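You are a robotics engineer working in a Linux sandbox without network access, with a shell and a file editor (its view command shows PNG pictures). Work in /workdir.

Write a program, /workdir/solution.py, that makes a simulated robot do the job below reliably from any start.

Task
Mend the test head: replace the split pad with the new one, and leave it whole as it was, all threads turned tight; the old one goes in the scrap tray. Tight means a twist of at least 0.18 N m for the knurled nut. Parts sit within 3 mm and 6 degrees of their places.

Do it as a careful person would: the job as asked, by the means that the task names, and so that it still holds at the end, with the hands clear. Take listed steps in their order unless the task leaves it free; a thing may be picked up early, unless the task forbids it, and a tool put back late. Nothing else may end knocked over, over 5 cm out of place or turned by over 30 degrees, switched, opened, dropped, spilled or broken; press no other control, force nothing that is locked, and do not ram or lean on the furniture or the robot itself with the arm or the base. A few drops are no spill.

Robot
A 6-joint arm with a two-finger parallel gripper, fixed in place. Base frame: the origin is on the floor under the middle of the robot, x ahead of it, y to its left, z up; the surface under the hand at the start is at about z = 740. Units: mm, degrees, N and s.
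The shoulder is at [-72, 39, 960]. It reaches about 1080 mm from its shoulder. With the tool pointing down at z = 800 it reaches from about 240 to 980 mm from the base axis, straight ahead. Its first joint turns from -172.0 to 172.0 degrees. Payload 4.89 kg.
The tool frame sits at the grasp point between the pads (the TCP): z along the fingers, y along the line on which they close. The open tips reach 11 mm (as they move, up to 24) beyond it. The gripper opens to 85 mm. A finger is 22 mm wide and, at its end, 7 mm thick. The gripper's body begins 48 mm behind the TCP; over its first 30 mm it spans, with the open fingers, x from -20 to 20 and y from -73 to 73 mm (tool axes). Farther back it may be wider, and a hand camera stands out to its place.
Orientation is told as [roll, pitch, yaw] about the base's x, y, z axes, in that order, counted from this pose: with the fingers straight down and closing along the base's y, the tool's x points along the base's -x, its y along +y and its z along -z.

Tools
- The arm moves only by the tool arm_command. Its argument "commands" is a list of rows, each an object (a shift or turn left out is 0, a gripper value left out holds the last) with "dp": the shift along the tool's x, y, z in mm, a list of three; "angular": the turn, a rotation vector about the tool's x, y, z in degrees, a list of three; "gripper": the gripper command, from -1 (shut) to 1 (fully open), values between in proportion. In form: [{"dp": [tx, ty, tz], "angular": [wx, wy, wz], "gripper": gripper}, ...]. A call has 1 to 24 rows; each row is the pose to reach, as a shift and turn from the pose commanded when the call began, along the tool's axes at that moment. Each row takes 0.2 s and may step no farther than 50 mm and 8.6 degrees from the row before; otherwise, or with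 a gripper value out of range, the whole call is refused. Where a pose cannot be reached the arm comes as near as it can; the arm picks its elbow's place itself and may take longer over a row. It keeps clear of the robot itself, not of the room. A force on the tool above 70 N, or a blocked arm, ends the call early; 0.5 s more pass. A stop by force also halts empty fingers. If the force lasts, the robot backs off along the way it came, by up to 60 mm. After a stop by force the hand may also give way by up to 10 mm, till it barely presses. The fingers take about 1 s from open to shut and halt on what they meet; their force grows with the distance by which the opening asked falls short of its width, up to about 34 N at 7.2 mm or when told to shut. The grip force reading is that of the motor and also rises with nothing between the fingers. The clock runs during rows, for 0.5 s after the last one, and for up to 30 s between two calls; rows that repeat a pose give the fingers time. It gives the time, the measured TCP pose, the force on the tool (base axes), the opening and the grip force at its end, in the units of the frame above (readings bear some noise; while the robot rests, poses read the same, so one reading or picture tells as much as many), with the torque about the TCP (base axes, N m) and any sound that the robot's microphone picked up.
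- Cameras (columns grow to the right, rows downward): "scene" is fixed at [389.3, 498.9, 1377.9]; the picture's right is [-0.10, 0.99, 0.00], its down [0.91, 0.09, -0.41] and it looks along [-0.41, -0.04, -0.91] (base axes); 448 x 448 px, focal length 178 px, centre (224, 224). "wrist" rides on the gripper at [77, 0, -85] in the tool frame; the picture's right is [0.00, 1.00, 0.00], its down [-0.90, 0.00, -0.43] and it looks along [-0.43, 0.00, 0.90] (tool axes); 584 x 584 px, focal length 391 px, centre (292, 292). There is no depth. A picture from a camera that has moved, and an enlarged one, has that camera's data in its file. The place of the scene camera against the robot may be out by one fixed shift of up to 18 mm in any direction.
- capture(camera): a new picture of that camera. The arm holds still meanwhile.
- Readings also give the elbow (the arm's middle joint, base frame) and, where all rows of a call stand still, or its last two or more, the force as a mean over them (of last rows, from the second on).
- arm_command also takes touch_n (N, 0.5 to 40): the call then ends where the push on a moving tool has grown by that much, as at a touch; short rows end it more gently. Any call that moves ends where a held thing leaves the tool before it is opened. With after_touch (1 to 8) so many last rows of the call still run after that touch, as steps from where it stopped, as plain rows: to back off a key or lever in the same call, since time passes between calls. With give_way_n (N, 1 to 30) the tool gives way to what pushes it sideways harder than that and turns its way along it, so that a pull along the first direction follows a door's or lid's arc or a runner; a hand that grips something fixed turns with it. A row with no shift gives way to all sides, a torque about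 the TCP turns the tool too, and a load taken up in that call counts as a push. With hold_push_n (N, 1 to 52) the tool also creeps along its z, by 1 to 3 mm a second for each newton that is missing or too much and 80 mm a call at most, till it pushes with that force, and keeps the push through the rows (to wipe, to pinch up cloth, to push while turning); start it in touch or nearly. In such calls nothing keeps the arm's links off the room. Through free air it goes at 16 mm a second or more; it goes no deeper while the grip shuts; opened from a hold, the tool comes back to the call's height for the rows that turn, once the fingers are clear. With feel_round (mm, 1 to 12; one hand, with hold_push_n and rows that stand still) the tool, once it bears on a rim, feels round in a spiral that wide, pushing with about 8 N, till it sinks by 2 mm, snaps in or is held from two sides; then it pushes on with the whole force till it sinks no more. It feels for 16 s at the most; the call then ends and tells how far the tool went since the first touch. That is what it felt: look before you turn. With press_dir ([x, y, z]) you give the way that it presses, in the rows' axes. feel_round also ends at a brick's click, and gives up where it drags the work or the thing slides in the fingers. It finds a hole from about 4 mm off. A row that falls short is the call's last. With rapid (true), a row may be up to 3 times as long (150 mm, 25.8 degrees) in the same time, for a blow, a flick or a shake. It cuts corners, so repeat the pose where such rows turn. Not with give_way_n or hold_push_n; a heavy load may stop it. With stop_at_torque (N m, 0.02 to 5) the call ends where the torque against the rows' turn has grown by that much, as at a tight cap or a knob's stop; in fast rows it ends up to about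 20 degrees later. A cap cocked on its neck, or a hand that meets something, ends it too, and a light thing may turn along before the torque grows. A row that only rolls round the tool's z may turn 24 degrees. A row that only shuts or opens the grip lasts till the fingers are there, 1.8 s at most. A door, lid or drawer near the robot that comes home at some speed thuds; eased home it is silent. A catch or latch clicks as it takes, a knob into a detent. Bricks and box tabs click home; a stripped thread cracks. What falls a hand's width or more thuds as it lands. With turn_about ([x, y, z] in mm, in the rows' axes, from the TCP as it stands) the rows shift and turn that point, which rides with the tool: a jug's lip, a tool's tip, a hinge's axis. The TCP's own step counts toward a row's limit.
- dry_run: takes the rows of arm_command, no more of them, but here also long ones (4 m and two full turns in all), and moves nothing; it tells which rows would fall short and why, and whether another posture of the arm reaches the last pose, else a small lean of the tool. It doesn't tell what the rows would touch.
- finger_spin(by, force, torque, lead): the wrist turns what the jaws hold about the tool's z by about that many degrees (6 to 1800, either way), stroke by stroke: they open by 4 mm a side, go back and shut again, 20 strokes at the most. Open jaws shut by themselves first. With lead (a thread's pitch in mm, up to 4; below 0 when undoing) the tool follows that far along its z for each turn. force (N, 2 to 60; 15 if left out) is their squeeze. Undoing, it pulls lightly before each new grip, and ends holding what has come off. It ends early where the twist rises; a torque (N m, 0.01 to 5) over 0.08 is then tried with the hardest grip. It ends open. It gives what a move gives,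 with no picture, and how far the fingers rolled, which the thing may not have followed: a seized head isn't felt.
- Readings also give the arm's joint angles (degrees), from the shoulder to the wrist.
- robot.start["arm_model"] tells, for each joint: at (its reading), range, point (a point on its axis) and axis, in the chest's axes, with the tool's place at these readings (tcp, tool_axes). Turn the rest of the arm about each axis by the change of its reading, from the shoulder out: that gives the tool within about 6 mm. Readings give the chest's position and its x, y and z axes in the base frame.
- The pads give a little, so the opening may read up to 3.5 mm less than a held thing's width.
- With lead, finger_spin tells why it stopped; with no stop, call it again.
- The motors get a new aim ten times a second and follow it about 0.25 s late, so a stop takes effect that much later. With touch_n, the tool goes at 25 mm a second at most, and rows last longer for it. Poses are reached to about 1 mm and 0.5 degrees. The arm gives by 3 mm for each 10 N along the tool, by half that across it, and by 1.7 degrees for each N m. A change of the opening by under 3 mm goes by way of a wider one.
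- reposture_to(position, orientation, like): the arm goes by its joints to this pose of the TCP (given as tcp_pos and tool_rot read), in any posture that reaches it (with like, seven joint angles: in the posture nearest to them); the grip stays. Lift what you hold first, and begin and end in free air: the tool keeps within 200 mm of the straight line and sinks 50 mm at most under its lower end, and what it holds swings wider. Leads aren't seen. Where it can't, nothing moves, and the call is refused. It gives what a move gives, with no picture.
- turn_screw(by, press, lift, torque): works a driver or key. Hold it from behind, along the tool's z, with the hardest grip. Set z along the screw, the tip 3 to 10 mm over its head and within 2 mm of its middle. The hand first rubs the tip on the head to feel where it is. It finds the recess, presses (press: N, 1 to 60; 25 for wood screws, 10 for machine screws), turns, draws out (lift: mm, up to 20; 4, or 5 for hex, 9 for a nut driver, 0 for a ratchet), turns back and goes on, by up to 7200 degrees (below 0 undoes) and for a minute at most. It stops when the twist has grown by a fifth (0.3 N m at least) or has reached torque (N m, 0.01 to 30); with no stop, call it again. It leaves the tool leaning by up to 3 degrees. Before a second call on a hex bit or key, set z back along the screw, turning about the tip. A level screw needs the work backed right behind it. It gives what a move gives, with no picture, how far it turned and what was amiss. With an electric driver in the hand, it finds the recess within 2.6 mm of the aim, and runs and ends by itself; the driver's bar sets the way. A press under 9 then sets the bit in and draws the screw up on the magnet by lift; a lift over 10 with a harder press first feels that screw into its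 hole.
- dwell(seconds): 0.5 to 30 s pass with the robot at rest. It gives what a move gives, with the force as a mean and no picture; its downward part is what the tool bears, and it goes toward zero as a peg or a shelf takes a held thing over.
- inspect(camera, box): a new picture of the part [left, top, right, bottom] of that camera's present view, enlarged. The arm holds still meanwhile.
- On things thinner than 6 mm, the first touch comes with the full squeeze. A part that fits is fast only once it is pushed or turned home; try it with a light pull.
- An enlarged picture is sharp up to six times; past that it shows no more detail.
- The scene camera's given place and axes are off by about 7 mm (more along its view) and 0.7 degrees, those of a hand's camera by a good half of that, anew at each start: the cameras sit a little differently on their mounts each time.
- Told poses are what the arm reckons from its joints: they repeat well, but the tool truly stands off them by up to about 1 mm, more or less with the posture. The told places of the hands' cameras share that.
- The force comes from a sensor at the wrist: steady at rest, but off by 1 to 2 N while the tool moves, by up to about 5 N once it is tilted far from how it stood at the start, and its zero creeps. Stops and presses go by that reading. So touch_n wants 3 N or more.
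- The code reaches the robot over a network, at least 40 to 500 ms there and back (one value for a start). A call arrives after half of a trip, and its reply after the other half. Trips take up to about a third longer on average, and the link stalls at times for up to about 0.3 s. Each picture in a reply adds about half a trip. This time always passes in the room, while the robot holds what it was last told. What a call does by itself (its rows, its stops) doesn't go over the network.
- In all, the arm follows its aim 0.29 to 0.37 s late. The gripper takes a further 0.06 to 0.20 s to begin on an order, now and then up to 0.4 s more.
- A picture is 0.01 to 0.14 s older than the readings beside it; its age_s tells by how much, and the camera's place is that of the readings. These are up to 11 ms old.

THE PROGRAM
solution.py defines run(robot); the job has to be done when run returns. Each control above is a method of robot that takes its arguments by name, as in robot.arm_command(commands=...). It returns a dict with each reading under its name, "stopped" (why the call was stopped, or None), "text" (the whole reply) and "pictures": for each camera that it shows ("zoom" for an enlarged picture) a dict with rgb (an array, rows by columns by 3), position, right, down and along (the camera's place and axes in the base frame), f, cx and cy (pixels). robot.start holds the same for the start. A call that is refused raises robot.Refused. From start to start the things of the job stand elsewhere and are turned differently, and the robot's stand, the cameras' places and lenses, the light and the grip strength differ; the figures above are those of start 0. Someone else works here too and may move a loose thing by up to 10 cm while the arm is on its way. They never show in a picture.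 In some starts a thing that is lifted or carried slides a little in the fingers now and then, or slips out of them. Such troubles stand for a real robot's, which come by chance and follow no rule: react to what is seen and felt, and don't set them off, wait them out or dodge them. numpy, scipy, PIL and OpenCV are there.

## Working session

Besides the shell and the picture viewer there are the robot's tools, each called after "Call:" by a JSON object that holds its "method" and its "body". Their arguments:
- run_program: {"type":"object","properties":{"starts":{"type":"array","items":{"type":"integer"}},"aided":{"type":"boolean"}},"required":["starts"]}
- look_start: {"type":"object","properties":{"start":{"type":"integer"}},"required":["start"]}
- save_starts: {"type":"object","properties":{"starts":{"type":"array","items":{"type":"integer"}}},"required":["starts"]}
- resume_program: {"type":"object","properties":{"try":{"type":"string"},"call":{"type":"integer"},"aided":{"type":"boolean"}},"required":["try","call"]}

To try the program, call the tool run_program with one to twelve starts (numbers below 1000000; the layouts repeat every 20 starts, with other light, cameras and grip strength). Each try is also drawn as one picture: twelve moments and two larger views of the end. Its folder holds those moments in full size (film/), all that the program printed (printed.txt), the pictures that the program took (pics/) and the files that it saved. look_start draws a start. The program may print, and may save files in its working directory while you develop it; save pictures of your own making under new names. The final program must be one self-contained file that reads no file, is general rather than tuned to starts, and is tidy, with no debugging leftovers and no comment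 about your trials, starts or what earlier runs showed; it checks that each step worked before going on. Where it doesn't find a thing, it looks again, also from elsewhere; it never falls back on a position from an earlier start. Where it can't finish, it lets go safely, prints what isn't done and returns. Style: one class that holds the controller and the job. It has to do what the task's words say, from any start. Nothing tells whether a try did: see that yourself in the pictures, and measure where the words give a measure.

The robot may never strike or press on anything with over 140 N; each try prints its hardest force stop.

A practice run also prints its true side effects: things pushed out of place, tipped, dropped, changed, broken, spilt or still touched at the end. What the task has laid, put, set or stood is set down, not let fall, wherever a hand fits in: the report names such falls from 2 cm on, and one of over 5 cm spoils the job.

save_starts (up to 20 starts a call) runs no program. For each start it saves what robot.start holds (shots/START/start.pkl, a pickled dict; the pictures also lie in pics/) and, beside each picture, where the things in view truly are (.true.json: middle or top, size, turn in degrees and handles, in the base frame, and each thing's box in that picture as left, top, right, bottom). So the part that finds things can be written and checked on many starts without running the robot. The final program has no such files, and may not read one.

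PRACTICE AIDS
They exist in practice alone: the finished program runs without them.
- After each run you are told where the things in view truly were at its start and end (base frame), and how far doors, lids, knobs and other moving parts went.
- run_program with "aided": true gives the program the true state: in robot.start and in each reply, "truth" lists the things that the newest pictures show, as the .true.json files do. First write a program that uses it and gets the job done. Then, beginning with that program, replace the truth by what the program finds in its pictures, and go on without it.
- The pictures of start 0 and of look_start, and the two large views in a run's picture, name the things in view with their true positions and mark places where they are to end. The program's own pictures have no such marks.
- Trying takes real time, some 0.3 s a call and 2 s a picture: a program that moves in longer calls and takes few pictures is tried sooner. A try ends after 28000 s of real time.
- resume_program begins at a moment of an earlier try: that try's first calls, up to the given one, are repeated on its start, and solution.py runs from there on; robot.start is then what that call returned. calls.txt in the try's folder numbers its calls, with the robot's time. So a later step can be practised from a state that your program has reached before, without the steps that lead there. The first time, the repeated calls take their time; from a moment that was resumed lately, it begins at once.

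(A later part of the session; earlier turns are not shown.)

```bash
cd /workdir && wc -l core.py && sed -n 1,330p core.py
```

```text
1423 core.py
"""Mends the test head: its split seal pad goes in the scrap tray, the new one in its place.

The head is stripped (nuts, holder, nose, pad) and built up again in the leaflet's order.
Everything is found with the wrist camera, by colour first and then by fitting the outline
of the part. Lengths are in mm and angles in degrees. A part's pose (p, R) is the middle
of its foot and its axes.
"""
from functools import partial
from types import SimpleNamespace

import cv2
import numpy as np
from scipy.optimize import least_squares
from scipy.spatial.transform import Rotation

EX, EY, UP = FREE = np.eye(3)
ZERO = np.zeros(3)
CORNERS = ((1, 1), (-1, 1), (-1, -1), (1, -1))
TOOL_DOWN = np.diag([-1.0, 1.0, -1.0])

# profile: (radius, height) up the outside; half: half length and width; width: between the
# fingers; waist: height of the grip; floor: lowest height for the fingertips; seat: its foot
# over the bench when fitted; entry: top of what it goes over.
NUT = SimpleNamespace(profile=((7.7, 0), (7.7, 6), (13.04, 6.01), (13.6, 7), (13.6, 17), (13.04, 18)),
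                      bore=3.3, half=(14, 14), height=18, width=27.5, waist=12, floor=3.5,
                      seat=99, entry=108.5)
NOSE = SimpleNamespace(profile=((10.5, 0), (10.5, 10), (5.5, 18)),
                       bore=3.32, half=(10.5, 10.5), height=18, width=20.8, waist=5.5, floor=1.8,
                       seat=106, entry=115)
PAD = SimpleNamespace(profile=((19.05, 0), (19.05, 8.8), (13.37, 8.81), (13.37, 23.45), (11.83, 24.93)),
                      bore=5.54, half=(19, 19), height=24.93, width=26.6, waist=17, floor=11,
                      seat=80, entry=115)
HOLDER = SimpleNamespace(profile=None, holes=((-53, 3.6), (0, 14.28), (53, 3.6)),
                         half=(68, 22), height=10, width=44, waist=5.5, floor=1.3,
                         seat=89, entry=124)
# name: shape, colour, place along the head
PARTS = {"first nut": (NUT, "grey", -53), "second nut": (NUT, "grey", 53),
         "holder": (HOLDER, "blue", 0), "nose": (NOSE, "grey", 0),
         "split pad": (PAD, "brown", 0), "new pad": (PAD, "orange", 0)}
NUTS = ("first nut", "second nut")
# The fixed body of the head and the tray as boxes: middle (x, y), half length, half width, top.
HEAD_BODY = ((0, 0, 85, 50, 16), (0, 0, 33, 31, 52), (0, 0, 7, 46, 52), (0, 0, 69, 25, 72),
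             (0, 0, 19, 19, 80), (-53, 0, 6, 6, 109), (0, 0, 5, 5, 115), (53, 0, 6, 6, 109))
HEAD_HULL = ((87, 52, 0), (87, 52, 20), (70, 26, 72), (68, 23, 118))
TRAY_HALF, TRAY_RIM, TRAY_FLOOR = (60, 50), 26, 4
TRAY_BODY = ((0, 0, *TRAY_HALF, TRAY_FLOOR), (-58, 0, 2, 50, TRAY_RIM), (58, 0, 2, 50, TRAY_RIM),
             (0, -48, 60, 2, TRAY_RIM), (0, 48, 60, 2, TRAY_RIM))
# Ranges of hue, saturation and value.
COLOURS = {"mat": ((145, 198), (0.17, 0.6), (0.1, 2)), "blue": ((202, 235), (0.42, 1), (0.1, 2)),
           "red": ((-15, 11), (0.5, 1), (0.1, 2)), "orange": ((14, 34), (0.68, 1), (0.25, 2)),
           "brown": ((12, 36), (0.3, 0.68), (0.08, 0.75)), "grey": ((-40, 320), (0, 0.17), (0.2, 2))}
MAT_TINT = np.array([0.69, 1.0, 0.974])

PITCH, THREAD_START = 1.0, 6.0      # a nut rests this far over its seat before it is turned
ROW_TURN, ROW_ROLL, STROKE = 8.2, 22.5, 270
SNUG, TIGHT = 0.08, 0.27            # N m; the task asks for 0.18
SEATED = 2.0                        # the most that a fitted part may stand off its seat
SHUT, WIDE = 0.0, 85.0
ATTEMPTS = 12


class Mender:
    """The controller and the job."""

    class Retry(Exception):
        """A step went wrong in a way that a new look and a new grip may mend."""

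    class Unfinished(Exception):
        """The job can't go on."""

    def __init__(self, robot):
        self.robot = robot
        self.reading = robot.start
        self.arm = robot.start["arm_model"]
        self.p, self.R = self.measured()                # the commanded pose of the tool
        self.mount = np.zeros(6)                        # true camera against the told one
        self.shift = np.zeros(3)                        # told camera against the told tool
        self.grip = None                                # the tool in the told camera's frame
        self.gain = np.ones(3, np.float32)              # white balance
        self.idle = np.zeros(2)                         # the sensor's zero of push and twist
        self.bench = 740.0                              # a first guess, measured later
        self.head = self.tray = self.held = None
        self.nose_fast = True
        self.balked = ZERO                              # where a part could not be grasped
        self.at = {}                                    # last known pose of each part
        self.cell, self.corner = 4.0, -1200.0           # a map of the bench
        ticks = np.arange(self.corner, -self.corner, self.cell)
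        self.grid = np.stack(np.meshgrid(ticks, ticks, indexing="ij"), -1)
        self.mat = np.zeros(self.grid.shape[:2], bool)  # ever seen bare
        self.bare = self.mat.copy()                     # bare when last seen
        self.known = self.mat.copy()                    # bare or under a known thing
        self.beyond = np.full(self.mat.shape, 1e3)      # signed distance out of the known part
        self.roomy = self.disc(ZERO, 300) | self.disc(self.p, 160)      # known to be free of walls
        self.indoors = self.depth(self.roomy)           # the least distance to any wall
        self.first_view = self.develop(robot.start["pictures"]["wrist"])
        self.balance(self.first_view)

    # ------------------------------------------------------------------ geometry

    @staticmethod
    def pose(p, R, **more):
        return SimpleNamespace(p=np.array(p, float), R=R, **more)

    @staticmethod
    def turn(vector):
        return cv2.Rodrigues(np.radians(np.asarray(vector, float)))[0]

    @staticmethod
    def turn_vector(R):
        return Rotation.from_matrix(R).as_rotvec(degrees=True)

    @staticmethod
    def wrap(angle):
        return (angle + 180) % 360 - 180

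    @staticmethod
    def bearing(v):
        return np.degrees(np.arctan2(v[1], v[0]))

    @staticmethod
    def tilt(R):
        return np.degrees(np.arccos(np.clip(R[2, 2], -1, 1)))

    def axes(self, yaw, lean=0.0):
        """Axes turned by yaw about the vertical, with z leaning toward their x."""
        return self.turn(UP * yaw) @ self.turn(EY * lean)

    def mid_yaw(self, p):
        """The tool's yaw at p with the last joint in the middle of its range."""
        pivot = np.add(self.reading["chest position"], self.arm["point"][0])
        swing = self.bearing(p - pivot) - self.bearing(self.reading["tcp_pos"] - pivot)
        return self.reading["joint angles"][0] + self.wrap(swing)

    def split(self, p, R):
        """A tool orientation as a lean (rotation vector) and a yaw that the wrist can reach."""
        side = np.cross(UP, -R[:, 2])
        lean = side / max(np.linalg.norm(side), 1e-9) * self.tilt(R @ TOOL_DOWN)
        yaw = self.bearing(self.turn(-lean) @ -R[:, 0])
        mid = self.mid_yaw(p)
        return lean, mid + self.wrap(yaw - mid)

    def line(self, p0, R0, p1, R1, step=40.0):
        """Tool poses from one pose to another, a row apart; a large turn begins with a quick roll."""
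        (lean0, yaw0), (lean1, yaw1) = self.split(p0, R0), self.split(p1, R1)
        bend = np.linalg.norm(lean1 - lean0)
        n = int(max(np.linalg.norm(p1 - p0) / step, bend / ROW_TURN)) + 1
        roll = np.sign(yaw1 - yaw0) * max(abs(yaw1 - yaw0) + bend - n * ROW_TURN, 0)
        rolls = np.linspace(yaw0, yaw0 + roll, int(np.ceil(abs(roll) / ROW_ROLL)) + 1)
        states = [(p0, lean0, yaw) for yaw in rolls[1:]]
        states += [(p0 + (p1 - p0) * t, lean0 + (lean1 - lean0) * t, (yaw0 + roll) * (1 - t) + yaw1 * t)
                   for t in np.arange(1, n + 1) / n]
        return [(p, self.turn(lean) @ self.axes(yaw) @ TOOL_DOWN) for p, lean, yaw in states]

    @staticmethod
    def tip(opening):
        """How far the fingertips reach beyond the TCP."""
        return np.interp(opening, (0, 21, 29, 38, 47, 60, 85), (23.5, 23.5, 23.1, 22.3, 21.0, 18.6, 10.6))

    @staticmethod
    def lowest(shape, R):
        """The height of a part's lowest point over its foot when it is turned to R."""
        if not shape.profile:
            return -np.abs(R[2, :2]) @ shape.half
        return min(z * R[2, 2] - r * np.hypot(*R[2, :2]) for r, z in shape.profile)

    @staticmethod
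    def middle(shape, pose):
        return pose.p + pose.R[:, 2] * shape.height / 2

    def foreground(self):
        """A point of the bench between the robot and the head."""
        return self.head.p - self.axes(self.bearing(self.head.p))[:, 0] * 160

    def seat(self, name):
        shape, _, along = PARTS[name]
        return self.head.p + self.head.R @ [along, 0, shape.seat]

    def on_head(self, name):
        """Whether the part was last known upright on or right over its stud."""
        pose = self.at[name]
        return np.linalg.norm((pose.p - self.seat(name))[:2]) < 5 and self.tilt(pose.R) < 12

    # ------------------------------------------------------------------ reach and room

    def chain(self, joints):
        """The joints' points and axes and the tool's pose at these joint angles."""
        R, shift = np.array(self.reading["chest axes"]).T, np.array(self.reading["chest position"])
        points, axes = [], []
        for point, axis, angle in zip(self.arm["point"], self.arm["axis"], joints - self.arm["at"]):
            points.append(shift + R @ point)
            axes.append(R @ axis)
            R = R @ self.turn(np.multiply(axis, angle))
            shift = points[-1] - R @ point
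        return np.array(points), np.array(axes), shift + R @ self.arm["tcp"], R @ np.transpose(self.arm["tool_axes"])

    def wrist_at(self, p, R):
        """Where the wrist's joints are at this tool pose, or None if the arm doesn't get there at ease."""
        joints = np.array(self.reading["joint angles"], float)
        low, high = np.transpose(self.arm["range"])
        low, high = low + (6, 6, 0, 18, 6, 195, 6), high - (6, 6, 0, 12, 6, 15, 6)
        for aim_p, aim_R in self.line(self.p, self.R, p, R)[::2] + [(p, R)] * 5:
            points, axes, now_p, now_R = self.chain(joints)
            miss = np.r_[aim_p - now_p, 200 * np.radians(self.turn_vector(aim_R @ now_R.T))]
            jacobian = np.c_[np.cross(axes, now_p - points), 200 * axes].T
            change = np.degrees(np.linalg.lstsq(jacobian, miss, rcond=1e-3)[0])
            joints = np.clip(joints + np.clip(change, -25, 25), low, high)
        return points[4:6] if np.linalg.norm(miss) < 1 else None

    def reaches(self, p, R):
        """Whether the arm gets to this pose with its wrist clear of everything."""
        wrist = self.wrist_at(p, R)
        return wrist is not None and self.room(wrist, 65, floor=True) > 5 and wrist[0, 2] > self.bench + 110

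    def within_reach(self, p, R):
        """The point p, drawn toward the middle of the workspace as far as the arm needs."""
        radius = np.linalg.norm(p[:2])
        inward = np.r_[p[:2], 0] / radius * np.sign(550 - radius)
        for distance in range(0, 500, 15):
            if self.wrist_at(p + inward * distance, R) is not None:
                return p + inward * distance
        raise self.Retry("a place is out of reach")

    def boxes(self, skip=None):
        """The known things on the bench as boxes with a half length and width, a corner radius and a top."""
        boxes = [self.pose(thing.p + thing.R @ (x, y, 0), thing.R, half=half, corner=0, top=self.bench + top)
                 for thing, body in ((self.head, HEAD_BODY), (self.tray, TRAY_BODY)) if thing
                 for x, y, *half, top in body]
        for name, pose in self.at.items():
            if name in (skip, self.held and self.held.name):
                continue
            shape = PARTS[name][0]
            if shape.profile and self.tilt(pose.R) < 5:
                boxes += [self.pose(pose.p, FREE, half=(r, r), corner=r, top=pose.p[2] + z) for r, z in shape.profile
                          if not any(wider >= r and higher > z for wider, higher in shape.profile)]
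            else:
                middle, axes = self.middle(shape, pose), self.axes(self.bearing(pose.R[:, 1]) - 90)
                top = middle[2] + np.abs(pose.R[2]) @ (*shape.half, shape.height / 2)
                boxes.append(self.pose(middle, axes, half=shape.half, corner=0, top=top))
        return boxes

    @staticmethod
    def margin(box, points):
        """How far these points lie outside a box, seen from above."""
        out = np.abs((points[..., :2] - box.p[:2]) @ box.R[:2, :2]) - box.half + box.corner
        return np.linalg.norm(np.maximum(out, 0), axis=-1) + np.minimum(out.max(-1), 0) - box.corner

    def spot(self, pose, skip):
        """The pose, brought to the level of the bench or of the known thing that stands there."""
        tops = [box.top for box in self.boxes(skip) if self.margin(box, pose.p) < 0]
        return self.pose((*pose.p[:2], max(tops, default=self.bench)), pose.R)

    def room(self, centres, radii, skip=None, floor=False):
        """The least gap between some balls and the walls or what stands on the bench.

        Whatever bounds the bare mat is taken to rise as steeply as the leaflet does.
        """
        height = centres[:, 2] - self.bench
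        i, j = np.clip((centres[:, :2] - self.corner) / self.cell + 0.5, 0, len(self.mat) - 1).astype(int).T
        gaps = [np.maximum((height - 2 * self.beyond[i, j]) / 5 ** 0.5, height - 270), self.indoors[i, j]]
        gaps += [height] if floor else []
        for box in self.boxes(skip):
            out = np.c_[self.margin(box, centres), centres[:, 2] - box.top]
            gaps.append(np.linalg.norm(np.maximum(out, 0), axis=1) + np.minimum(out.max(1), 0))
        return np.min(np.array(gaps) - radii)

    def distances(self):
        """For each cell of the map, how far it is from the nearest known thing."""
        nearest = np.full(self.mat.shape, np.inf)
        for box in self.boxes():
            nearest = np.minimum(nearest, self.margin(box, self.grid))
        return nearest

    def chart(self):
        """Works out where the bench bears nothing tall; no wall stands between places that are free of walls."""
        self.known |= self.mat | (self.distances() < 20)
        if self.head:                                   # the leaflet stands behind the head
            self.known |= self.disc(ZERO, np.linalg.norm(self.head.p[:2]) - 40)
            self.roomy |= self.disc(self.head.p, 220)
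        bounds = cv2.convexHull(cv2.findNonZero((self.mat | self.roomy).astype(np.uint8)))
        self.indoors = self.depth(cv2.fillConvexPoly(np.zeros(self.mat.shape, np.uint8), bounds, 1))
        self.beyond = self.depth(~self.known) - self.depth(self.known)

    def disc(self, p, radius):
        return np.linalg.norm(self.grid - p[:2], axis=-1) < radius

    def depth(self, region):
        return cv2.distanceTransform(region.astype(np.uint8), cv2.DIST_L2, 5) * self.cell

    @staticmethod
    def hull(shape, pose):
        """Points round a part at this pose."""
        box = [(x * shape.half[0], y * shape.half[1], z)
               for x in np.linspace(-1, 1, 5) for y in (-1, 0, 1) for z in (0, shape.height)]
        return pose.p + np.array(box) @ pose.R.T

    def hand_room(self, poses, opening=None, skip=None):
        """The least gap round the hand, its camera and its load over these tool poses."""
        opening = self.reading["opening"] if opening is None else opening
        half, tip = opening / 2, self.tip(opening)
        fingers = [(x, side * y, z, r) for side in (-1, 1) for x, y, z, r in (
            (-7, half + 4, tip - 4, 5), (7, half + 4, tip - 4, 5), (0, half + 6, tip - 24, 13),
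            (0, half + 14, tip - 50, 19))]
        fingers += [(*point, 0) for point in self.hull(PARTS[self.held.name][0], self.held)] if self.held else []
        body = [(0, -48, -68, 24), (0, 48, -68, 24), (0, 0, -100, 42), (78, 0, -92, 33),
                (0, 0, -170, 45), (0, 0, -245, 65)]
        gaps = []
        for balls, floor in ((np.array(fingers), False), (np.array(body), True)):
            centres = np.vstack([p + balls[:, :3] @ R.T for p, R in poses])
            gaps.append(self.room(centres, np.tile(balls[:, 3], len(poses)), skip, floor))
        return min(gaps)

    # ------------------------------------------------------------------ motion

    def measured(self):
        R = Rotation.from_euler("xyz", self.reading["tool_rot"], degrees=True).as_matrix()
        return np.array(self.reading["tcp_pos"], float), R @ TOOL_DOWN

    def load(self):
        """The upward push on the tool and the twist against a clockwise turn."""
        return (self.reading.get("mean force", self.reading["force"])[2], self.reading["torque"][2]) - self.idle

    def rows(self, poses):
        """As many of these poses (p, R and maybe an opening) as go into one call, as its rows."""
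        rows, angular, last = [], np.zeros(3), self.R
        for p, R, *opening in poses[:24]:
            vector = self.turn_vector(self.R.T @ R)
            if np.linalg.norm(vector - angular) > 180:
                vector *= 1 - 360 / np.linalg.norm(vector)
            if np.linalg.norm(vector - angular) > np.linalg.norm(self.turn_vector(last.T @ R)) + 0.3:
                break
```

```bash
cd /workdir && sed -n 330,480p core.py
```

```text
                break
            angular, last = vector, R
            rows.append({"dp": (self.R.T @ (p - self.p)).round(3).tolist(), "angular": angular.round(3).tolist()})
            if opening and opening[0] is not None:
                rows[-1]["gripper"] = float(np.clip(opening[0] / WIDE * 2 - 1, -1, 1))
        return rows

    def follow(self, poses, **options):
        """Takes the tool through these poses; tells why it was stopped, if it was."""
        while poses:
            rows = self.rows(poses)
            end, poses = poses[len(rows) - 1][:2], poses[len(rows):]
            self.reading = self.robot.arm_command(commands=rows, **options)
            stopped = self.reading["stopped"]
            if stopped and "on the row's line" in stopped:
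                way = end[0] - self.p
                self.p = self.p + way * ((self.measured()[0] - self.p) @ way) / max(way @ way, 1e-9)
            else:
                self.p, self.R = self.measured() if stopped else end
            self.listen()
            self.check_hold()
            if stopped:
                return stopped
        return None

    def listen(self):
        """The nose snaps as it takes hold of its pin and pops as it leaves it."""
        sounds = str(self.reading.get("heard"))
        if "snap" in sounds or "pop" in sounds:
            self.nose_fast = sounds.rfind("snap") > sounds.rfind("pop")

    def check_hold(self):
        """Notes where the held part is, and notices when the fingers have lost it."""
        if self.held:
            name, (p, R) = self.held.name, self.measured()
            self.at[name] = self.pose(p + R @ self.held.p, R @ self.held.R)
            if self.reading["opening"] < 8 or "left the tool" in (self.reading["stopped"] or ""):
                self.held = None
                raise self.Retry(f"the {name} slipped out of the fingers")

    def move(self, p, R=None, step=40.0, rest=0, **options):
        R = self.R if R is None else R
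        return self.follow(self.line(self.p, self.R, p, R, step) + [(p, R)] * rest, **options)

    def touch(self, p, step=2.0, force=4.0):
        """Goes toward p till something is felt; tells whether it was."""
        return bool(self.move(p, step=step, touch_n=force))

    def rolled(self, angle, rise=0.0, step=ROW_ROLL):
        """The poses of a roll about the tool's z, clockwise from above, with a steady rise."""
        n = int(np.ceil(abs(angle) / step)) or 1
        return [(self.p + UP * rise * k / n, self.R @ self.turn(UP * angle * k / n)) for k in range(1, n + 1)]

    def fingers(self, opening):
        if opening > SHUT:
            self.held = None
        self.follow([(self.p, self.R, opening)])

    def travel(self, p, R, opening=None):
        """Up, across and down to a pose in free air, no higher than the things between require."""
        widest = max(self.reading["opening"], opening or 0)
        levels = np.arange(max(self.p[2], p[2]), max(self.p[2], p[2], self.bench + 320) + 1, 12)
        for level in levels:
            over = [np.r_[end[:2], level] for end in (self.p, p)]
            if self.hand_room([(over[0], self.R)] + self.line(over[0], self.R, over[1], R, 15), widest) > 10:
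                break
        stops = [(self.p, self.R)]
        if level > self.p[2] + 1:
            stops.append((self.within_reach(over[0], self.R), self.R))
        if level > p[2] + 1:
            stops.append((self.within_reach(over[1], R), R))
        poses = []
        for start, end in zip(stops, stops[1:] + [(p, R)]):
            poses += self.line(*start, *end) + [end]
        stopped = self.follow([(*poses[0], opening)] + poses[1:])
        if stopped:
            raise self.Retry(f"a move was cut short ({stopped})")
        self.trim()

    def trim(self):
        """In free air, draws the reckoned command and the sensor's zero toward the readings."""
        p, R = self.measured()
        self.p = self.p + 0.5 * (p - self.p)
        self.R = self.turn(0.5 * self.turn_vector(R @ self.R.T)) @ self.R
        self.idle += 0.4 * self.load()

    # ------------------------------------------------------------------ pictures

    def eye(self, view, mount=None):
        """Sets the true place of a view's camera."""
        mount = self.mount if mount is None else mount
        view.p = view.told.p - self.shift + view.told.R @ mount[:3]
        view.R = view.told.R @ self.turn(mount[3:6])
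        return view

    @staticmethod
    def project(view, points):
        local = (points - view.p) @ view.R
        return local[..., :2] / np.maximum(local[..., 2:], 1.0) * view.f + view.centre

    @staticmethod
    def cast(view, pixels, z):
        """Where the rays through these pixels meet the level z."""
        rays = np.c_[(pixels - view.centre) / view.f, np.ones(len(pixels))] @ view.R.T
        return view.p + rays * ((z - view.p[2]) / np.minimum(rays[:, 2:], -0.05))

    @staticmethod
    def sample(image, pixels):
        return cv2.remap(image, pixels.astype(np.float32), None, cv2.INTER_LINEAR)

    def develop(self, picture):
        """A picture with its camera, its colours, its edges and the part that the hand leaves open."""
        told = self.pose(picture["position"], np.transpose([picture[key] for key in ("right", "down", "along")]))
        tool = self.pose(*self.measured())
        if self.grip:
            tool = self.pose(told.p - self.shift + told.R @ self.grip.p, told.R @ self.grip.R)
        view = self.eye(SimpleNamespace(told=told, f=picture["f"], tool=tool,
                                        centre=np.array([picture["cx"], picture["cy"]]) - 0.5))
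        view.rgb = cv2.GaussianBlur(np.asarray(picture["rgb"], np.float32), (0, 0), 1.0)
        view.hsv = cv2.cvtColor(view.rgb * self.gain / 255, cv2.COLOR_RGB2HSV)
        view.hsv[..., 0] = (view.hsv[..., 0] + 40) % 360 - 40
        view.tone = 22 * np.sqrt(view.rgb + 10)
        view.edges = self.edge_field(view.tone)
        half, tip = self.reading["opening"] / 2, self.tip(self.reading["opening"])
        view.open = np.ones(view.rgb.shape[:2], np.uint8)
        for side in (-1, 1):
            self.hide(view, view.tool, [(sign * x, side * y, z) for sign in (-1, 1) for x, y, z in (
                (11.5, half, tip + 0.5), (11.5, half + 10, tip + 0.5), (20, half + 38, tip - 45),
                (20, 78, -60), (20, half, -60))])
        return view

    def hide(self, view, frame, points):
        """Leaves out of a view what lies behind these points of a frame."""
        pixels = self.project(view, frame.p + np.array(points) @ frame.R.T)
        cv2.fillConvexPoly(view.open, cv2.convexHull(pixels.round().astype(np.int32)), 0)

    def edge_field(self, tone):
        """Thin edges as vectors of twice their normal's angle, at most 1 long."""
        tone = cv2.GaussianBlur(tone, (0, 0), 0.8)
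        gy, gx = np.gradient(tone, axis=(0, 1))
        double = np.stack([(gx * gx - gy * gy).mean(-1), 2 * (gx * gy).mean(-1)], -1)
        power = np.linalg.norm(double, axis=-1)
        angle = np.arctan2(double[..., 1], double[..., 0]) / 2
        normal = np.stack([np.cos(angle), np.sin(angle)], -1)
        pixels = np.stack(np.meshgrid(*map(np.arange, power.shape[::-1])), -1)
        ridge = (power >= self.sample(power, pixels + normal)) & (power >= self.sample(power, pixels - normal))
        return (double * (ridge / (power + 4 + 6 * np.median(power)))[..., None]).astype(np.float32)

    @staticmethod
    def coloured(view, colour):
        low, high = np.transpose(COLOURS[colour])
```

```bash
cd /workdir && sed -n 950,1423p core.py
```

```text
            raise self.Unfinished(f"the {name} was not found")
        if name == "holder" and pose.R[:, 0] @ last.R[:, 0] < 0:
            pose.R = pose.R @ self.axes(180)
        self.at[name] = pose
        self.chart()
        return pose

    def see_held(self):
        """Measures how the held part sits in the fingers."""
        name, (p, R) = self.held.name, self.measured()
        shape = PARTS[name][0]
        waist, axes = p + R @ (self.held.p + self.held.R[:, 2] * shape.waist), R @ self.held.R
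        view = self.zoom(waist, 75 if shape is HOLDER else 34)
        turns = (R[:, 1], R[:, 2]) if shape is HOLDER else (R[:, 1],)
        for span, swing in ((4, 6), (14, 36)):
            tilted = [self.turn(R[:, 1] * angle) @ axes for angle in range(-swing, swing + 1, 3)]
            guesses = [self.pose(waist - each[:, 2] * shape.waist, each) for each in tilted]
            pose = self.match_part(view, name, guesses, span, (R[:, 0], R[:, 2], R[:, 1]), turns)
            if pose.support > 0.6:
                break
        if pose.support < 0.4:
            self.fingers(SHUT)
            raise self.Retry(f"the {name} sits askew in the fingers")
        self.held = self.pose(view.tool.R.T @ (pose.p - view.tool.p), view.tool.R.T @ pose.R, name=name)

    # ------------------------------------------------------------------ handling parts

    def grip_point(self, shape, pose, R):
        """Where the TCP goes to take a part that stands or lies at pose with the tool turned to R."""
        slant, upright = abs(R[2, 0]), self.tilt(pose.R) < 10
        waist = pose.p + pose.R[:, 2] * shape.waist
        depth = (shape.waist - shape.floor - 11 * slant) / -R[2, 2] if upright else 4.0
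        ground = pose.p[2] + self.lowest(shape, pose.R)
        depth = min(depth, (waist[2] - ground - 1.3 - 11 * slant) / -R[2, 2])
        return waist + R[:, 2] * (depth - self.tip(shape.width))

    def grasp(self, name, point):
        """Goes down over a part from just above it and shuts the fingers."""
        if self.touch(point, step=5, force=6) and np.linalg.norm(self.p - point) > 2.5:
            raise self.Retry(f"the fingers met something on their way round the {name}")
        self.fingers(SHUT)
        self.note_grip(name)

    def note_grip(self, name):
        """Checks by their opening that the fingers have the part, and notes how, squared by the pads."""
        shape, pose = PARTS[name][0], self.at[name]
        if not 0.87 * shape.width < self.reading["opening"] < 2 * shape.half[1] + 2:
            self.fingers(max(self.reading["opening"], shape.width) + 10)
            raise self.Retry(f"the fingers missed the {name}")
        axes, across = pose.R, self.R[:, 1]
        if shape is not HOLDER:
            axes = axes @ self.axes(self.bearing(axes.T @ across) - 90)
        axes = self.turn(np.degrees(np.cross(axes[:, 1], across)) * np.sign(axes[:, 1] @ across)) @ axes
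        foot = pose.p + UP * (self.lowest(shape, pose.R) - self.lowest(shape, axes))
        self.held = self.pose(self.R.T @ (foot - self.p), self.R.T @ axes, name=name)

    def grasp_on_head(self, name, yaw=None):
        shape, pose = PARTS[name][0], self.at[name]
        if yaw is None:
            yaw = self.across(self.head) if shape is HOLDER else self.easy_yaw(pose.p)
        R = self.axes(yaw) @ TOOL_DOWN
        point = self.grip_point(shape, pose, R)
        self.travel(np.r_[point[:2], max(self.bench + 160, point[2] + 25)], R, shape.width + 16)
        self.grasp(name, point)

    def across(self, pose):
        """The yaw at which the fingers close across the head or the holder that suits the wrist best."""
        mid = self.mid_yaw(pose.p)
        return mid + (self.bearing(pose.R[:, 0]) - mid + 90) % 180 - 90

    def choose(self, options, rise, skip=None):
        """Of (cost, p, R, opening), the cheapest with room for the hand, in reach there and after the rise."""
        rated = []
        for cost, p, R, opening in options:
            room = self.hand_room([(p, R), (p - R[:, 2] * 35, R)], opening, skip)
            if room > -3:
                rated.append((cost + 40 * max(0, 14 - room) + 200 * max(0, -room), p, R, opening))
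        for _, p, R, opening in sorted(rated, key=lambda option: option[0]):
            if self.reaches(p, R) and self.reaches(p + UP * rise, R):
                return p, R, opening
        return None

    def grips(self, name):
        """Ways to take a loose part, for choose; one that isn't upright is taken so that it can be righted."""
        shape, pose = PARTS[name][0], self.at[name]
        tilt = self.tilt(pose.R)
        if shape is HOLDER:
            wish = self.bearing(pose.R[:, 0]) + self.across(self.head) - self.bearing(self.head.R[:, 0])
            ways = [(wish + turn, lean, turn + 12 * abs(lean)) for turn in (0, 180) for lean in (0, -10, 10, -25, 25)]
        elif tilt < 10:
            wish = self.mid_yaw(pose.p) + STROKE / 2 if shape is NUT else self.easy_yaw(pose.p)
            ways = [(wish + turn, lean, 0.3 * abs(turn) + 12 * abs(lean))
                    for turn in range(-180, 180, 15) for lean in (0, -7, 7, -16, 16, -28, 28)]
        else:
            sides = range(0, 360, 15) if tilt > 170 else [self.bearing(pose.R[:, 2])]
            ways = [(side + turn, lean, 5 * abs(self.beyond_lean(lean - sign * tilt)) + abs(lean))
                    for side in sides for turn, sign in ((0, 1), (180, -1)) for lean in (-25, -12, 0, 15, 32, 45)]
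        width = 2 * shape.half[1] if tilt > 135 else shape.width
        turns = [(cost, self.axes(yaw, lean) @ TOOL_DOWN) for yaw, lean, cost in ways]
        return [(cost + more, self.grip_point(shape, pose, R), R, width + play)
                for cost, R in turns for play, more in ((18, 0), (7, 300))]

    def pick_up(self, name):
        """Takes a loose part, after a last look from close by; a crowded one is first got into the open."""
        shape, pose = PARTS[name][0], self.at[name]
        grip = self.choose(self.grips(name), 40, name)
        if not grip or np.linalg.norm(pose.p - self.balked) < 4:
            self.balked = ZERO
            if not self.carry_clear(name):
                self.slide(name)
            raise self.Retry(f"the hand had no room round the {name}")
        point, R, opening = grip
        self.travel(point - R[:, 2] * 35, R, opening)
        pose = self.match_part(self.zoom(self.middle(shape, pose), shape.half[0] + 16), name, [pose], 6)
        if pose.support < 0.35:
            raise self.Retry(f"the {name} is no longer where it was seen")
        self.at[name], self.balked = pose, pose.p
        self.grasp(name, self.grip_point(shape, pose, R))
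        self.balked = ZERO
        self.lift(name, 25)

    def carry_clear(self, name):
        """Takes a part wherever the fingers fit round it and sets it down as it lay; tells whether it did."""
        shape, pose = PARTS[name][0], self.at[name]
        middle, options = self.middle(shape, pose), []
        ways = [(self.bearing(pose.R[:, 2]) + turn, 0) for turn in range(0, 360, 15)]
        if shape is HOLDER:
            ways = [(self.across(pose) + turn, along) for turn in (0, 180) for along in (-55, -30, 30, 55)]
        for yaw, along in ways:
            R = self.axes(yaw) @ TOOL_DOWN
            sideways = np.roll(R.T, 1, axis=0) @ pose.R
            near, far = self.lowest(shape, sideways), -self.lowest(shape, -sideways)
            point = middle + pose.R[:, 0] * along + UP * (self.tip(far - near) - 3.5)
            point += R[:, 1] * ((near + far) / 2 - (point - pose.p) @ R[:, 1])
            options.append((10 * (far - near) + abs(along), point, R, far - near + 6))
        choice = self.choose(options, 40, name)
        if not choice:
            return False
        point, R, opening = choice
        self.travel(point + UP * 35, R, opening)
        if self.touch(point, step=5, force=6) and self.p[2] > point[2] + 2.5:
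            self.move(point + UP * 35, step=15)
            return False
        foot = np.r_[middle[:2], pose.p[2] + self.lowest(shape, pose.R)]
        self.held = self.pose(R.T @ (foot - point), TOOL_DOWN, name=name)
        self.fingers(SHUT)
        self.lift(name, 25)
        self.park()
        return True

    def slide(self, name):
        """With the shut fingers on a part, or in the holder's middle hole, slides it into the open."""
        shape, pose = PARTS[name][0], self.at[name]
        middle, hull, ground = self.middle(shape, pose), self.hull(shape, pose), pose.p[2] + self.lowest(shape, pose.R)
        ways = [self.axes(yaw)[:, 0] * (35 if shape is HOLDER else 18) for yaw in range(0, 360, 20)]
        ways = [way for way in ways if abs(self.spot(self.pose(middle + way, pose.R), name).p[2] - ground) < 5]
        top = middle[2] if shape is HOLDER else pose.p[2] - self.lowest(shape, -pose.R)
        point = np.r_[middle[:2], top + self.tip(SHUT) - 2.5]
        choice = self.choose([(0, point, self.axes(self.across(pose) + turn) @ TOOL_DOWN, SHUT)
                              for turn in (0, 45, -45, 90, -90)], 30, name)
        if choice and ways:
            way = max(ways, key=lambda way: sum(self.room(each + way * [[0.5], [1]], 0, name) for each in hull))
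            self.travel(point + UP * 30, choice[1], SHUT)
            if self.touch(point):
                self.move(self.p - UP * 1.5, step=1.5)
            self.touch(self.p + way, force=12)
            self.move(self.p + UP * 30, step=10)

    def placing(self, foot, axes):
        """The tool pose that gives the held part this pose."""
        R = axes @ self.held.R.T
        return foot - R @ self.held.p, R

    def held_lean(self):
        """How far the tool leans, its camera uppermost, when the held part is upright."""
        x, _, z = self.held.R[:, 2]
        return np.degrees(np.arctan2(x, -z))

    @staticmethod
    def beyond_lean(lean):
        """By how much a lean exceeds what the hand can do close over the bench."""
        return lean - np.clip(lean, -36, 62)

    def free_spots(self, radius):
        """Bare places on the bench for a part of this radius, the handiest first."""
        clear = np.minimum(self.depth(self.bare), self.distances()) - radius
        out = np.linalg.norm(self.grid, axis=-1)
        merit = (5 * np.minimum(clear, 55) + np.minimum(-self.beyond, 110)
                 - np.abs(np.linalg.norm(self.grid - self.head.p[:2], axis=-1) - 150) - 0.2 * out)
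        merit[(clear < 15) | (out < 400) | (out > 820)] = -np.inf
        while np.isfinite(merit.max()):
            spot = self.grid[np.unravel_index(merit.argmax(), merit.shape)]
            merit[self.disc(spot, 60)] = -np.inf
            yield np.r_[spot, self.bench]

    def set_down(self, spot):
        """Lowers the held part onto this spot by feel and lets go; tells whether the spot was free.

        The part is set as nearly upright as the hand can lean, and tipped outward only to gain reach.
        """
        name = self.held.name
        shape = PARTS[name][0]
        tilt = -self.beyond_lean(self.held_lean()) * np.sign(self.held.R[1, 1])
        wish = self.bearing(self.at[name].R[:, 1]) - 90
        opening, hover = self.reading["opening"] + 14, TRAY_RIM + 6
        options = []
        for outward in (0, 7, 14, 22, 32):
            for turn in range(-180, 180, 15):
                axes = self.turn(self.axes(self.bearing(spot))[:, 1] * -outward) @ self.axes(wish + turn, tilt)
                foot = spot + UP * (hover - self.lowest(shape, axes))
                options.append((abs(turn) + 40 * outward, *self.placing(foot, axes), opening))
        choice = self.choose(options, -hover)
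        if not choice:
            return False
        p, R, _ = choice
        self.travel(p, R)
        down = p - UP * hover
        if self.touch(down + UP * 7, step=5, force=5) or self.touch(down - UP * 12):
            if self.p[2] - down[2] < 12:
                self.fingers(opening)
                self.move(self.p - R[:, 2] * 35, step=15)
                return True
        self.move(p)
        return False

    def park(self):
        """Sets the held part down on a bare place, and looks round for one if none is known."""
        radius = PARTS[self.held.name][0].half[0]
        views = self.search(self.foreground(), near=False)
        while not any(self.set_down(spot) for _, spot in zip(range(3), self.free_spots(radius))):
            if not next(views, None):
                raise self.Retry("no free place was found on the bench")

    def lift(self, name, rise):
        """Draws the held part straight up, but lets go rather than force it."""
        shape = PARTS[name][0]
        if self.touch(self.p + UP * rise, step=3, force=35 if shape is NOSE else 12):
            self.fingers(self.reading["opening"] + 10)
            raise self.Retry(f"the {name} does not come free")

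    def take_off(self, name):
        """Grips or unscrews a part of the head and draws it clear of its stud."""
        if name in NUTS:
            self.undo_nut(name)
        else:
            self.grasp_on_head(name)
        self.lift(name, self.bench + PARTS[name][0].entry + 6 - self.at[name].p[2])

    def lower_onto_head(self, name):
        """Feeds the held part onto its stud, feeling round for it where it doesn't go on at once."""
        shape, seat = PARTS[name][0], self.seat(name)
        yaw = self.mid_yaw(seat) + STROKE / 2 if shape is NUT else self.easy_yaw(seat)
        if shape is HOLDER:
            yaw = self.across(self.head) + 180 * (self.held.R[1, 1] < 0)
        rest = seat + UP * THREAD_START * (shape is NUT)
        over = np.r_[seat[:2], self.bench + shape.entry + 4]
        axes = self.axes(yaw)
        self.travel(*self.placing(over + UP * 12, axes))
        misses = [ZERO] * 2 + [self.axes(135 * k)[:, 0] * (0.9 + 0.15 * k) for k in range(10)]
        for miss in misses:
            self.see_held()
            self.move(*self.placing(over + miss, axes), step=5, rest=1, touch_n=6)
            self.trim()
            self.move(*self.placing(over + miss - UP * 2, axes))
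            felt = self.touch(self.placing(rest + miss - UP * 5, axes)[0], force=5)
            if felt and self.at[name].p[2] - rest[2] < (4 if shape is NOSE else 1.7):
                return
            self.move(self.placing(over + UP * 4, axes)[0], step=8, rest=1)
        raise self.Retry(f"the {name} does not go onto its stud")

    def press_nose(self):
        """Pushes the held nose harder and harder till it is heard to snap home."""
        home = self.p
        for give in (2, 3.5, 5, 7):
            if not self.nose_fast:
                self.move(home - UP * give, step=1.5, rest=1)
        self.move(home, step=2, rest=1)

    # ------------------------------------------------------------------ nuts

    def regrip_nut(self, name, yaw, rise):
        """Lets go of a nut that stands this high on its thread, rolls back to a yaw and takes it again."""
        self.held = None
        self.note_nut(name, rise)
        R = self.axes(yaw) @ TOOL_DOWN
        p = self.grip_point(NUT, self.at[name], R)
        eased = np.r_[self.p[:2], p[2]], self.R
        if self.follow([eased, (*eased, NUT.width + 10)] + self.line(*eased, p, R) + [(p, R), (p, R), (p, R, SHUT)]):
            raise self.Retry(f"the fingers met something on their way round the {name}")
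        self.note_grip(name)

    def note_nut(self, name, rise):
        self.at[name] = self.pose(self.seat(name) + UP * np.clip(rise, 0, THREAD_START), self.head.R)

    def undo_nut(self, name):
        """Turns a nut off, stroke by stroke, till it follows a light pull; it is then still held."""
        start = self.mid_yaw(self.seat(name)) - STROKE / 2
        rise = self.at[name].p[2] - self.seat(name)[2]
        self.note_nut(name, rise)
        self.grasp_on_head(name, start)
        for _ in range(16):
            poses = self.rolled(-STROKE, PITCH * STROKE / 360)
            p, R = poses[-1]
            if self.follow(poses + [(p + UP * 3.5, R)] * 3, stop_at_torque=1.5):
                self.fingers(NUT.width + 10)
                raise self.Retry(f"the {name} does not turn")
            if self.measured()[0][2] - p[2] > 2.3 and self.load()[0] > -2.5:
                if not self.touch(self.p + UP * 4, step=1.5):
                    return
            rise += PITCH * STROKE / 360
            self.regrip_nut(name, start, rise)
        raise self.Retry(f"the {name} does not come off its thread")

    def start_nut(self, name):
        """Gives the held nut its first half turn, about its own axis and pressing lightly."""
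        foot, yaw = self.p + self.R @ self.held.p, self.bearing(self.R @ self.held.R[:, 0])
        self.follow([self.placing(foot - UP * (0.6 + PITCH * angle / 360), self.axes(yaw - angle))
                     for angle in range(8, 193, 8)], stop_at_torque=2 * SNUG)
        self.note_nut(name, THREAD_START - PITCH / 2)

    def run_nut_down(self, name):
        """Turns a started nut till it is snug; the fingers are round it."""
        start = self.mid_yaw(self.seat(name)) + STROKE / 2
        rise = self.at[name].p[2] - self.seat(name)[2]
        for _ in range(14):
            self.regrip_nut(name, start, rise)
            if self.follow(self.rolled(STROKE, -PITCH * STROKE / 360 - 0.3), stop_at_torque=SNUG):
                return
            rise -= PITCH * STROKE / 360
        raise self.Retry(f"the {name} turns without getting tight")

    def tighten(self, name):
        """Turns a snug nut on in small steps till the twist, read at rest, shows that it is tight."""
        start = self.mid_yaw(self.seat(name)) + STROKE / 2
        self.note_nut(name, 0)
        self.grasp_on_head(name, start)
        twists = []
        for _ in range(120):
            if self.split(self.p, self.R)[1] < start - STROKE + 15:
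                self.regrip_nut(name, start, 0)
            angle = np.interp(max(twists, default=TIGHT), (0.04, 0.09, 0.15), (20, 7, 3))
            poses = self.rolled(angle, step=angle / 1.9)
            self.follow(poses + poses[-1:])
            twists.append(self.load()[1])
            if sum(twist > TIGHT for twist in twists) == 3 or twists[-1] > 1.4 * TIGHT:
                self.fingers(NUT.width + 12)
                self.move(self.p + UP * 30, step=15)
                print(f"The {name} is tight at {twists[-1]:.2f} N m.")
                return
        raise self.Retry(f"the {name} is not tight yet")

    # ------------------------------------------------------------------ the job

    def survey(self):
        head = self.find_head()
        self.set_head(head.p, head.R)
        self.find_tray()
        self.calibrate()
        self.look_from(self.foreground(), 370, self.mid_yaw(self.foreground()))
        self.capture()

    def remove(self, name, attempt):
        """Takes a part off the head; the split pad goes in the tray, the others on the bench."""
        scrap = name == "split pad"
        if attempt:
            if scrap:
                self.find_tray()
            pose = self.locate(name)
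            if self.in_tray(pose.p) if scrap else pose.p[2] < self.bench + 2.5 and self.tilt(pose.R) < 5:
                return
        if self.on_head(name):
            self.take_off(name)
        else:
            self.pick_up(name)
        if not scrap:
            self.park()
            return
        self.find_tray()
        if not self.set_down(np.r_[self.tray.p[:2], self.bench + TRAY_FLOOR]):
            raise self.Retry("the floor of the tray was not felt")
        self.find_tray()
        if not self.in_tray(self.locate(name).p):
            raise self.Retry("the split pad is not in the tray")

    def install(self, name, attempt):
        """Fetches a part, fits it on the head and checks by eye that it is seated."""
        shape = PARTS[name][0]
        self.locate(name)
        if not self.on_head(name):
            self.pick_up(name)
        elif shape is NUT and attempt % 3:              # it is turned on twice before it is started afresh
            self.grasp_on_head(name)
            self.held = None
        else:
            self.take_off(name)
        if self.held:
            self.see_held()
            if abs(self.held_lean()) > 10:
                self.park()
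                raise self.Retry(f"the {name} was set down for a straighter grip")
            self.lower_onto_head(name)
            if shape is NOSE:
                self.press_nose()
            if shape is NUT:
                self.start_nut(name)
        if shape is NUT:
            self.run_nut_down(name)
        self.fingers(shape.width + 14)
        self.move(np.r_[self.p[:2], self.bench + 160], step=15)
        if shape is NOSE and not self.nose_fast:
            self.feel_top(name, 7)
            if not self.nose_fast:
                raise self.Retry("the nose has not snapped home")
        pose = self.see_on_head(name)
        if not pose or abs(pose.p[2] - self.seat(name)[2]) > SEATED:
            raise self.Retry(f"the {name} is not seen on its seat")
        self.at[name] = self.pose(self.seat(name), self.head.R)

    def persist(self, step):
        """Runs step(attempt) till it goes through."""
        for attempt in range(ATTEMPTS):
            try:
                if attempt:
                    self.recover()
                return step(attempt)
            except (self.Retry, self.robot.Refused) as trouble:
                print(f"Trying again: {trouble}.")
        raise self.Unfinished("a step failed too often")

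    def recover(self):
        """Gets the hand empty and into free air."""
        if self.held and self.on_head(self.held.name):
            shape = PARTS[self.held.name][0]
            if self.at[self.held.name].p[2] < self.bench + shape.entry - 2:
                self.fingers(shape.width + 14)
        if self.held:
            self.park()
        elif 8 < self.reading["opening"] and self.reading["grip_force"] > 5:
            self.fingers(self.reading["opening"] + 12)
        self.move(self.within_reach(self.p + UP * 30, self.R), step=5, rest=6, touch_n=15)

    def withdraw(self):
        """Leaves the hand open and high; a part for which no free place is found is lowered where it is."""
        try:
            self.recover()
        except self.Retry:
            if self.held:
                self.touch(np.r_[self.p[:2], self.bench + 15], step=5)
                self.fingers(self.reading["opening"] + 14)
        self.travel(self.within_reach(np.r_[self.p[:2], self.bench + 260], self.R), self.R, WIDE)

    def work(self):
        steps = [("find the test head and the tray", lambda attempt: self.survey()),
                 ("find the new pad", lambda attempt: self.locate("new pad"))]
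        steps += [(f"take off the {name}", partial(self.remove, name))
                  for name in (*NUTS, "holder", "nose", "split pad")]
        steps += [(f"fit the {name}", partial(self.install, name)) for name in ("new pad", "nose", "holder", *NUTS)]
        steps += [(f"tighten the {name}", lambda attempt, name=name: self.tighten(name)) for name in (NUTS[1], *NUTS)]
        steps += [("check the scrap tray", lambda attempt: self.remove("split pad", attempt + 1))]
        try:
            while steps:
                self.persist(steps[0][1])
                steps.pop(0)
            print("The test head is mended and the split pad is in the scrap tray.")
        except (self.Unfinished, ArithmeticError, ValueError, cv2.error) as trouble:
            print(f"Stopped: {trouble}. Not done: {'; '.join(label for label, _ in steps)}.")
        try:
            self.withdraw()
        except (self.Retry, self.robot.Refused) as trouble:
            print(f"The hand could not be drawn clear: {trouble}.")


def run(robot):
    Mender(robot).work()
```

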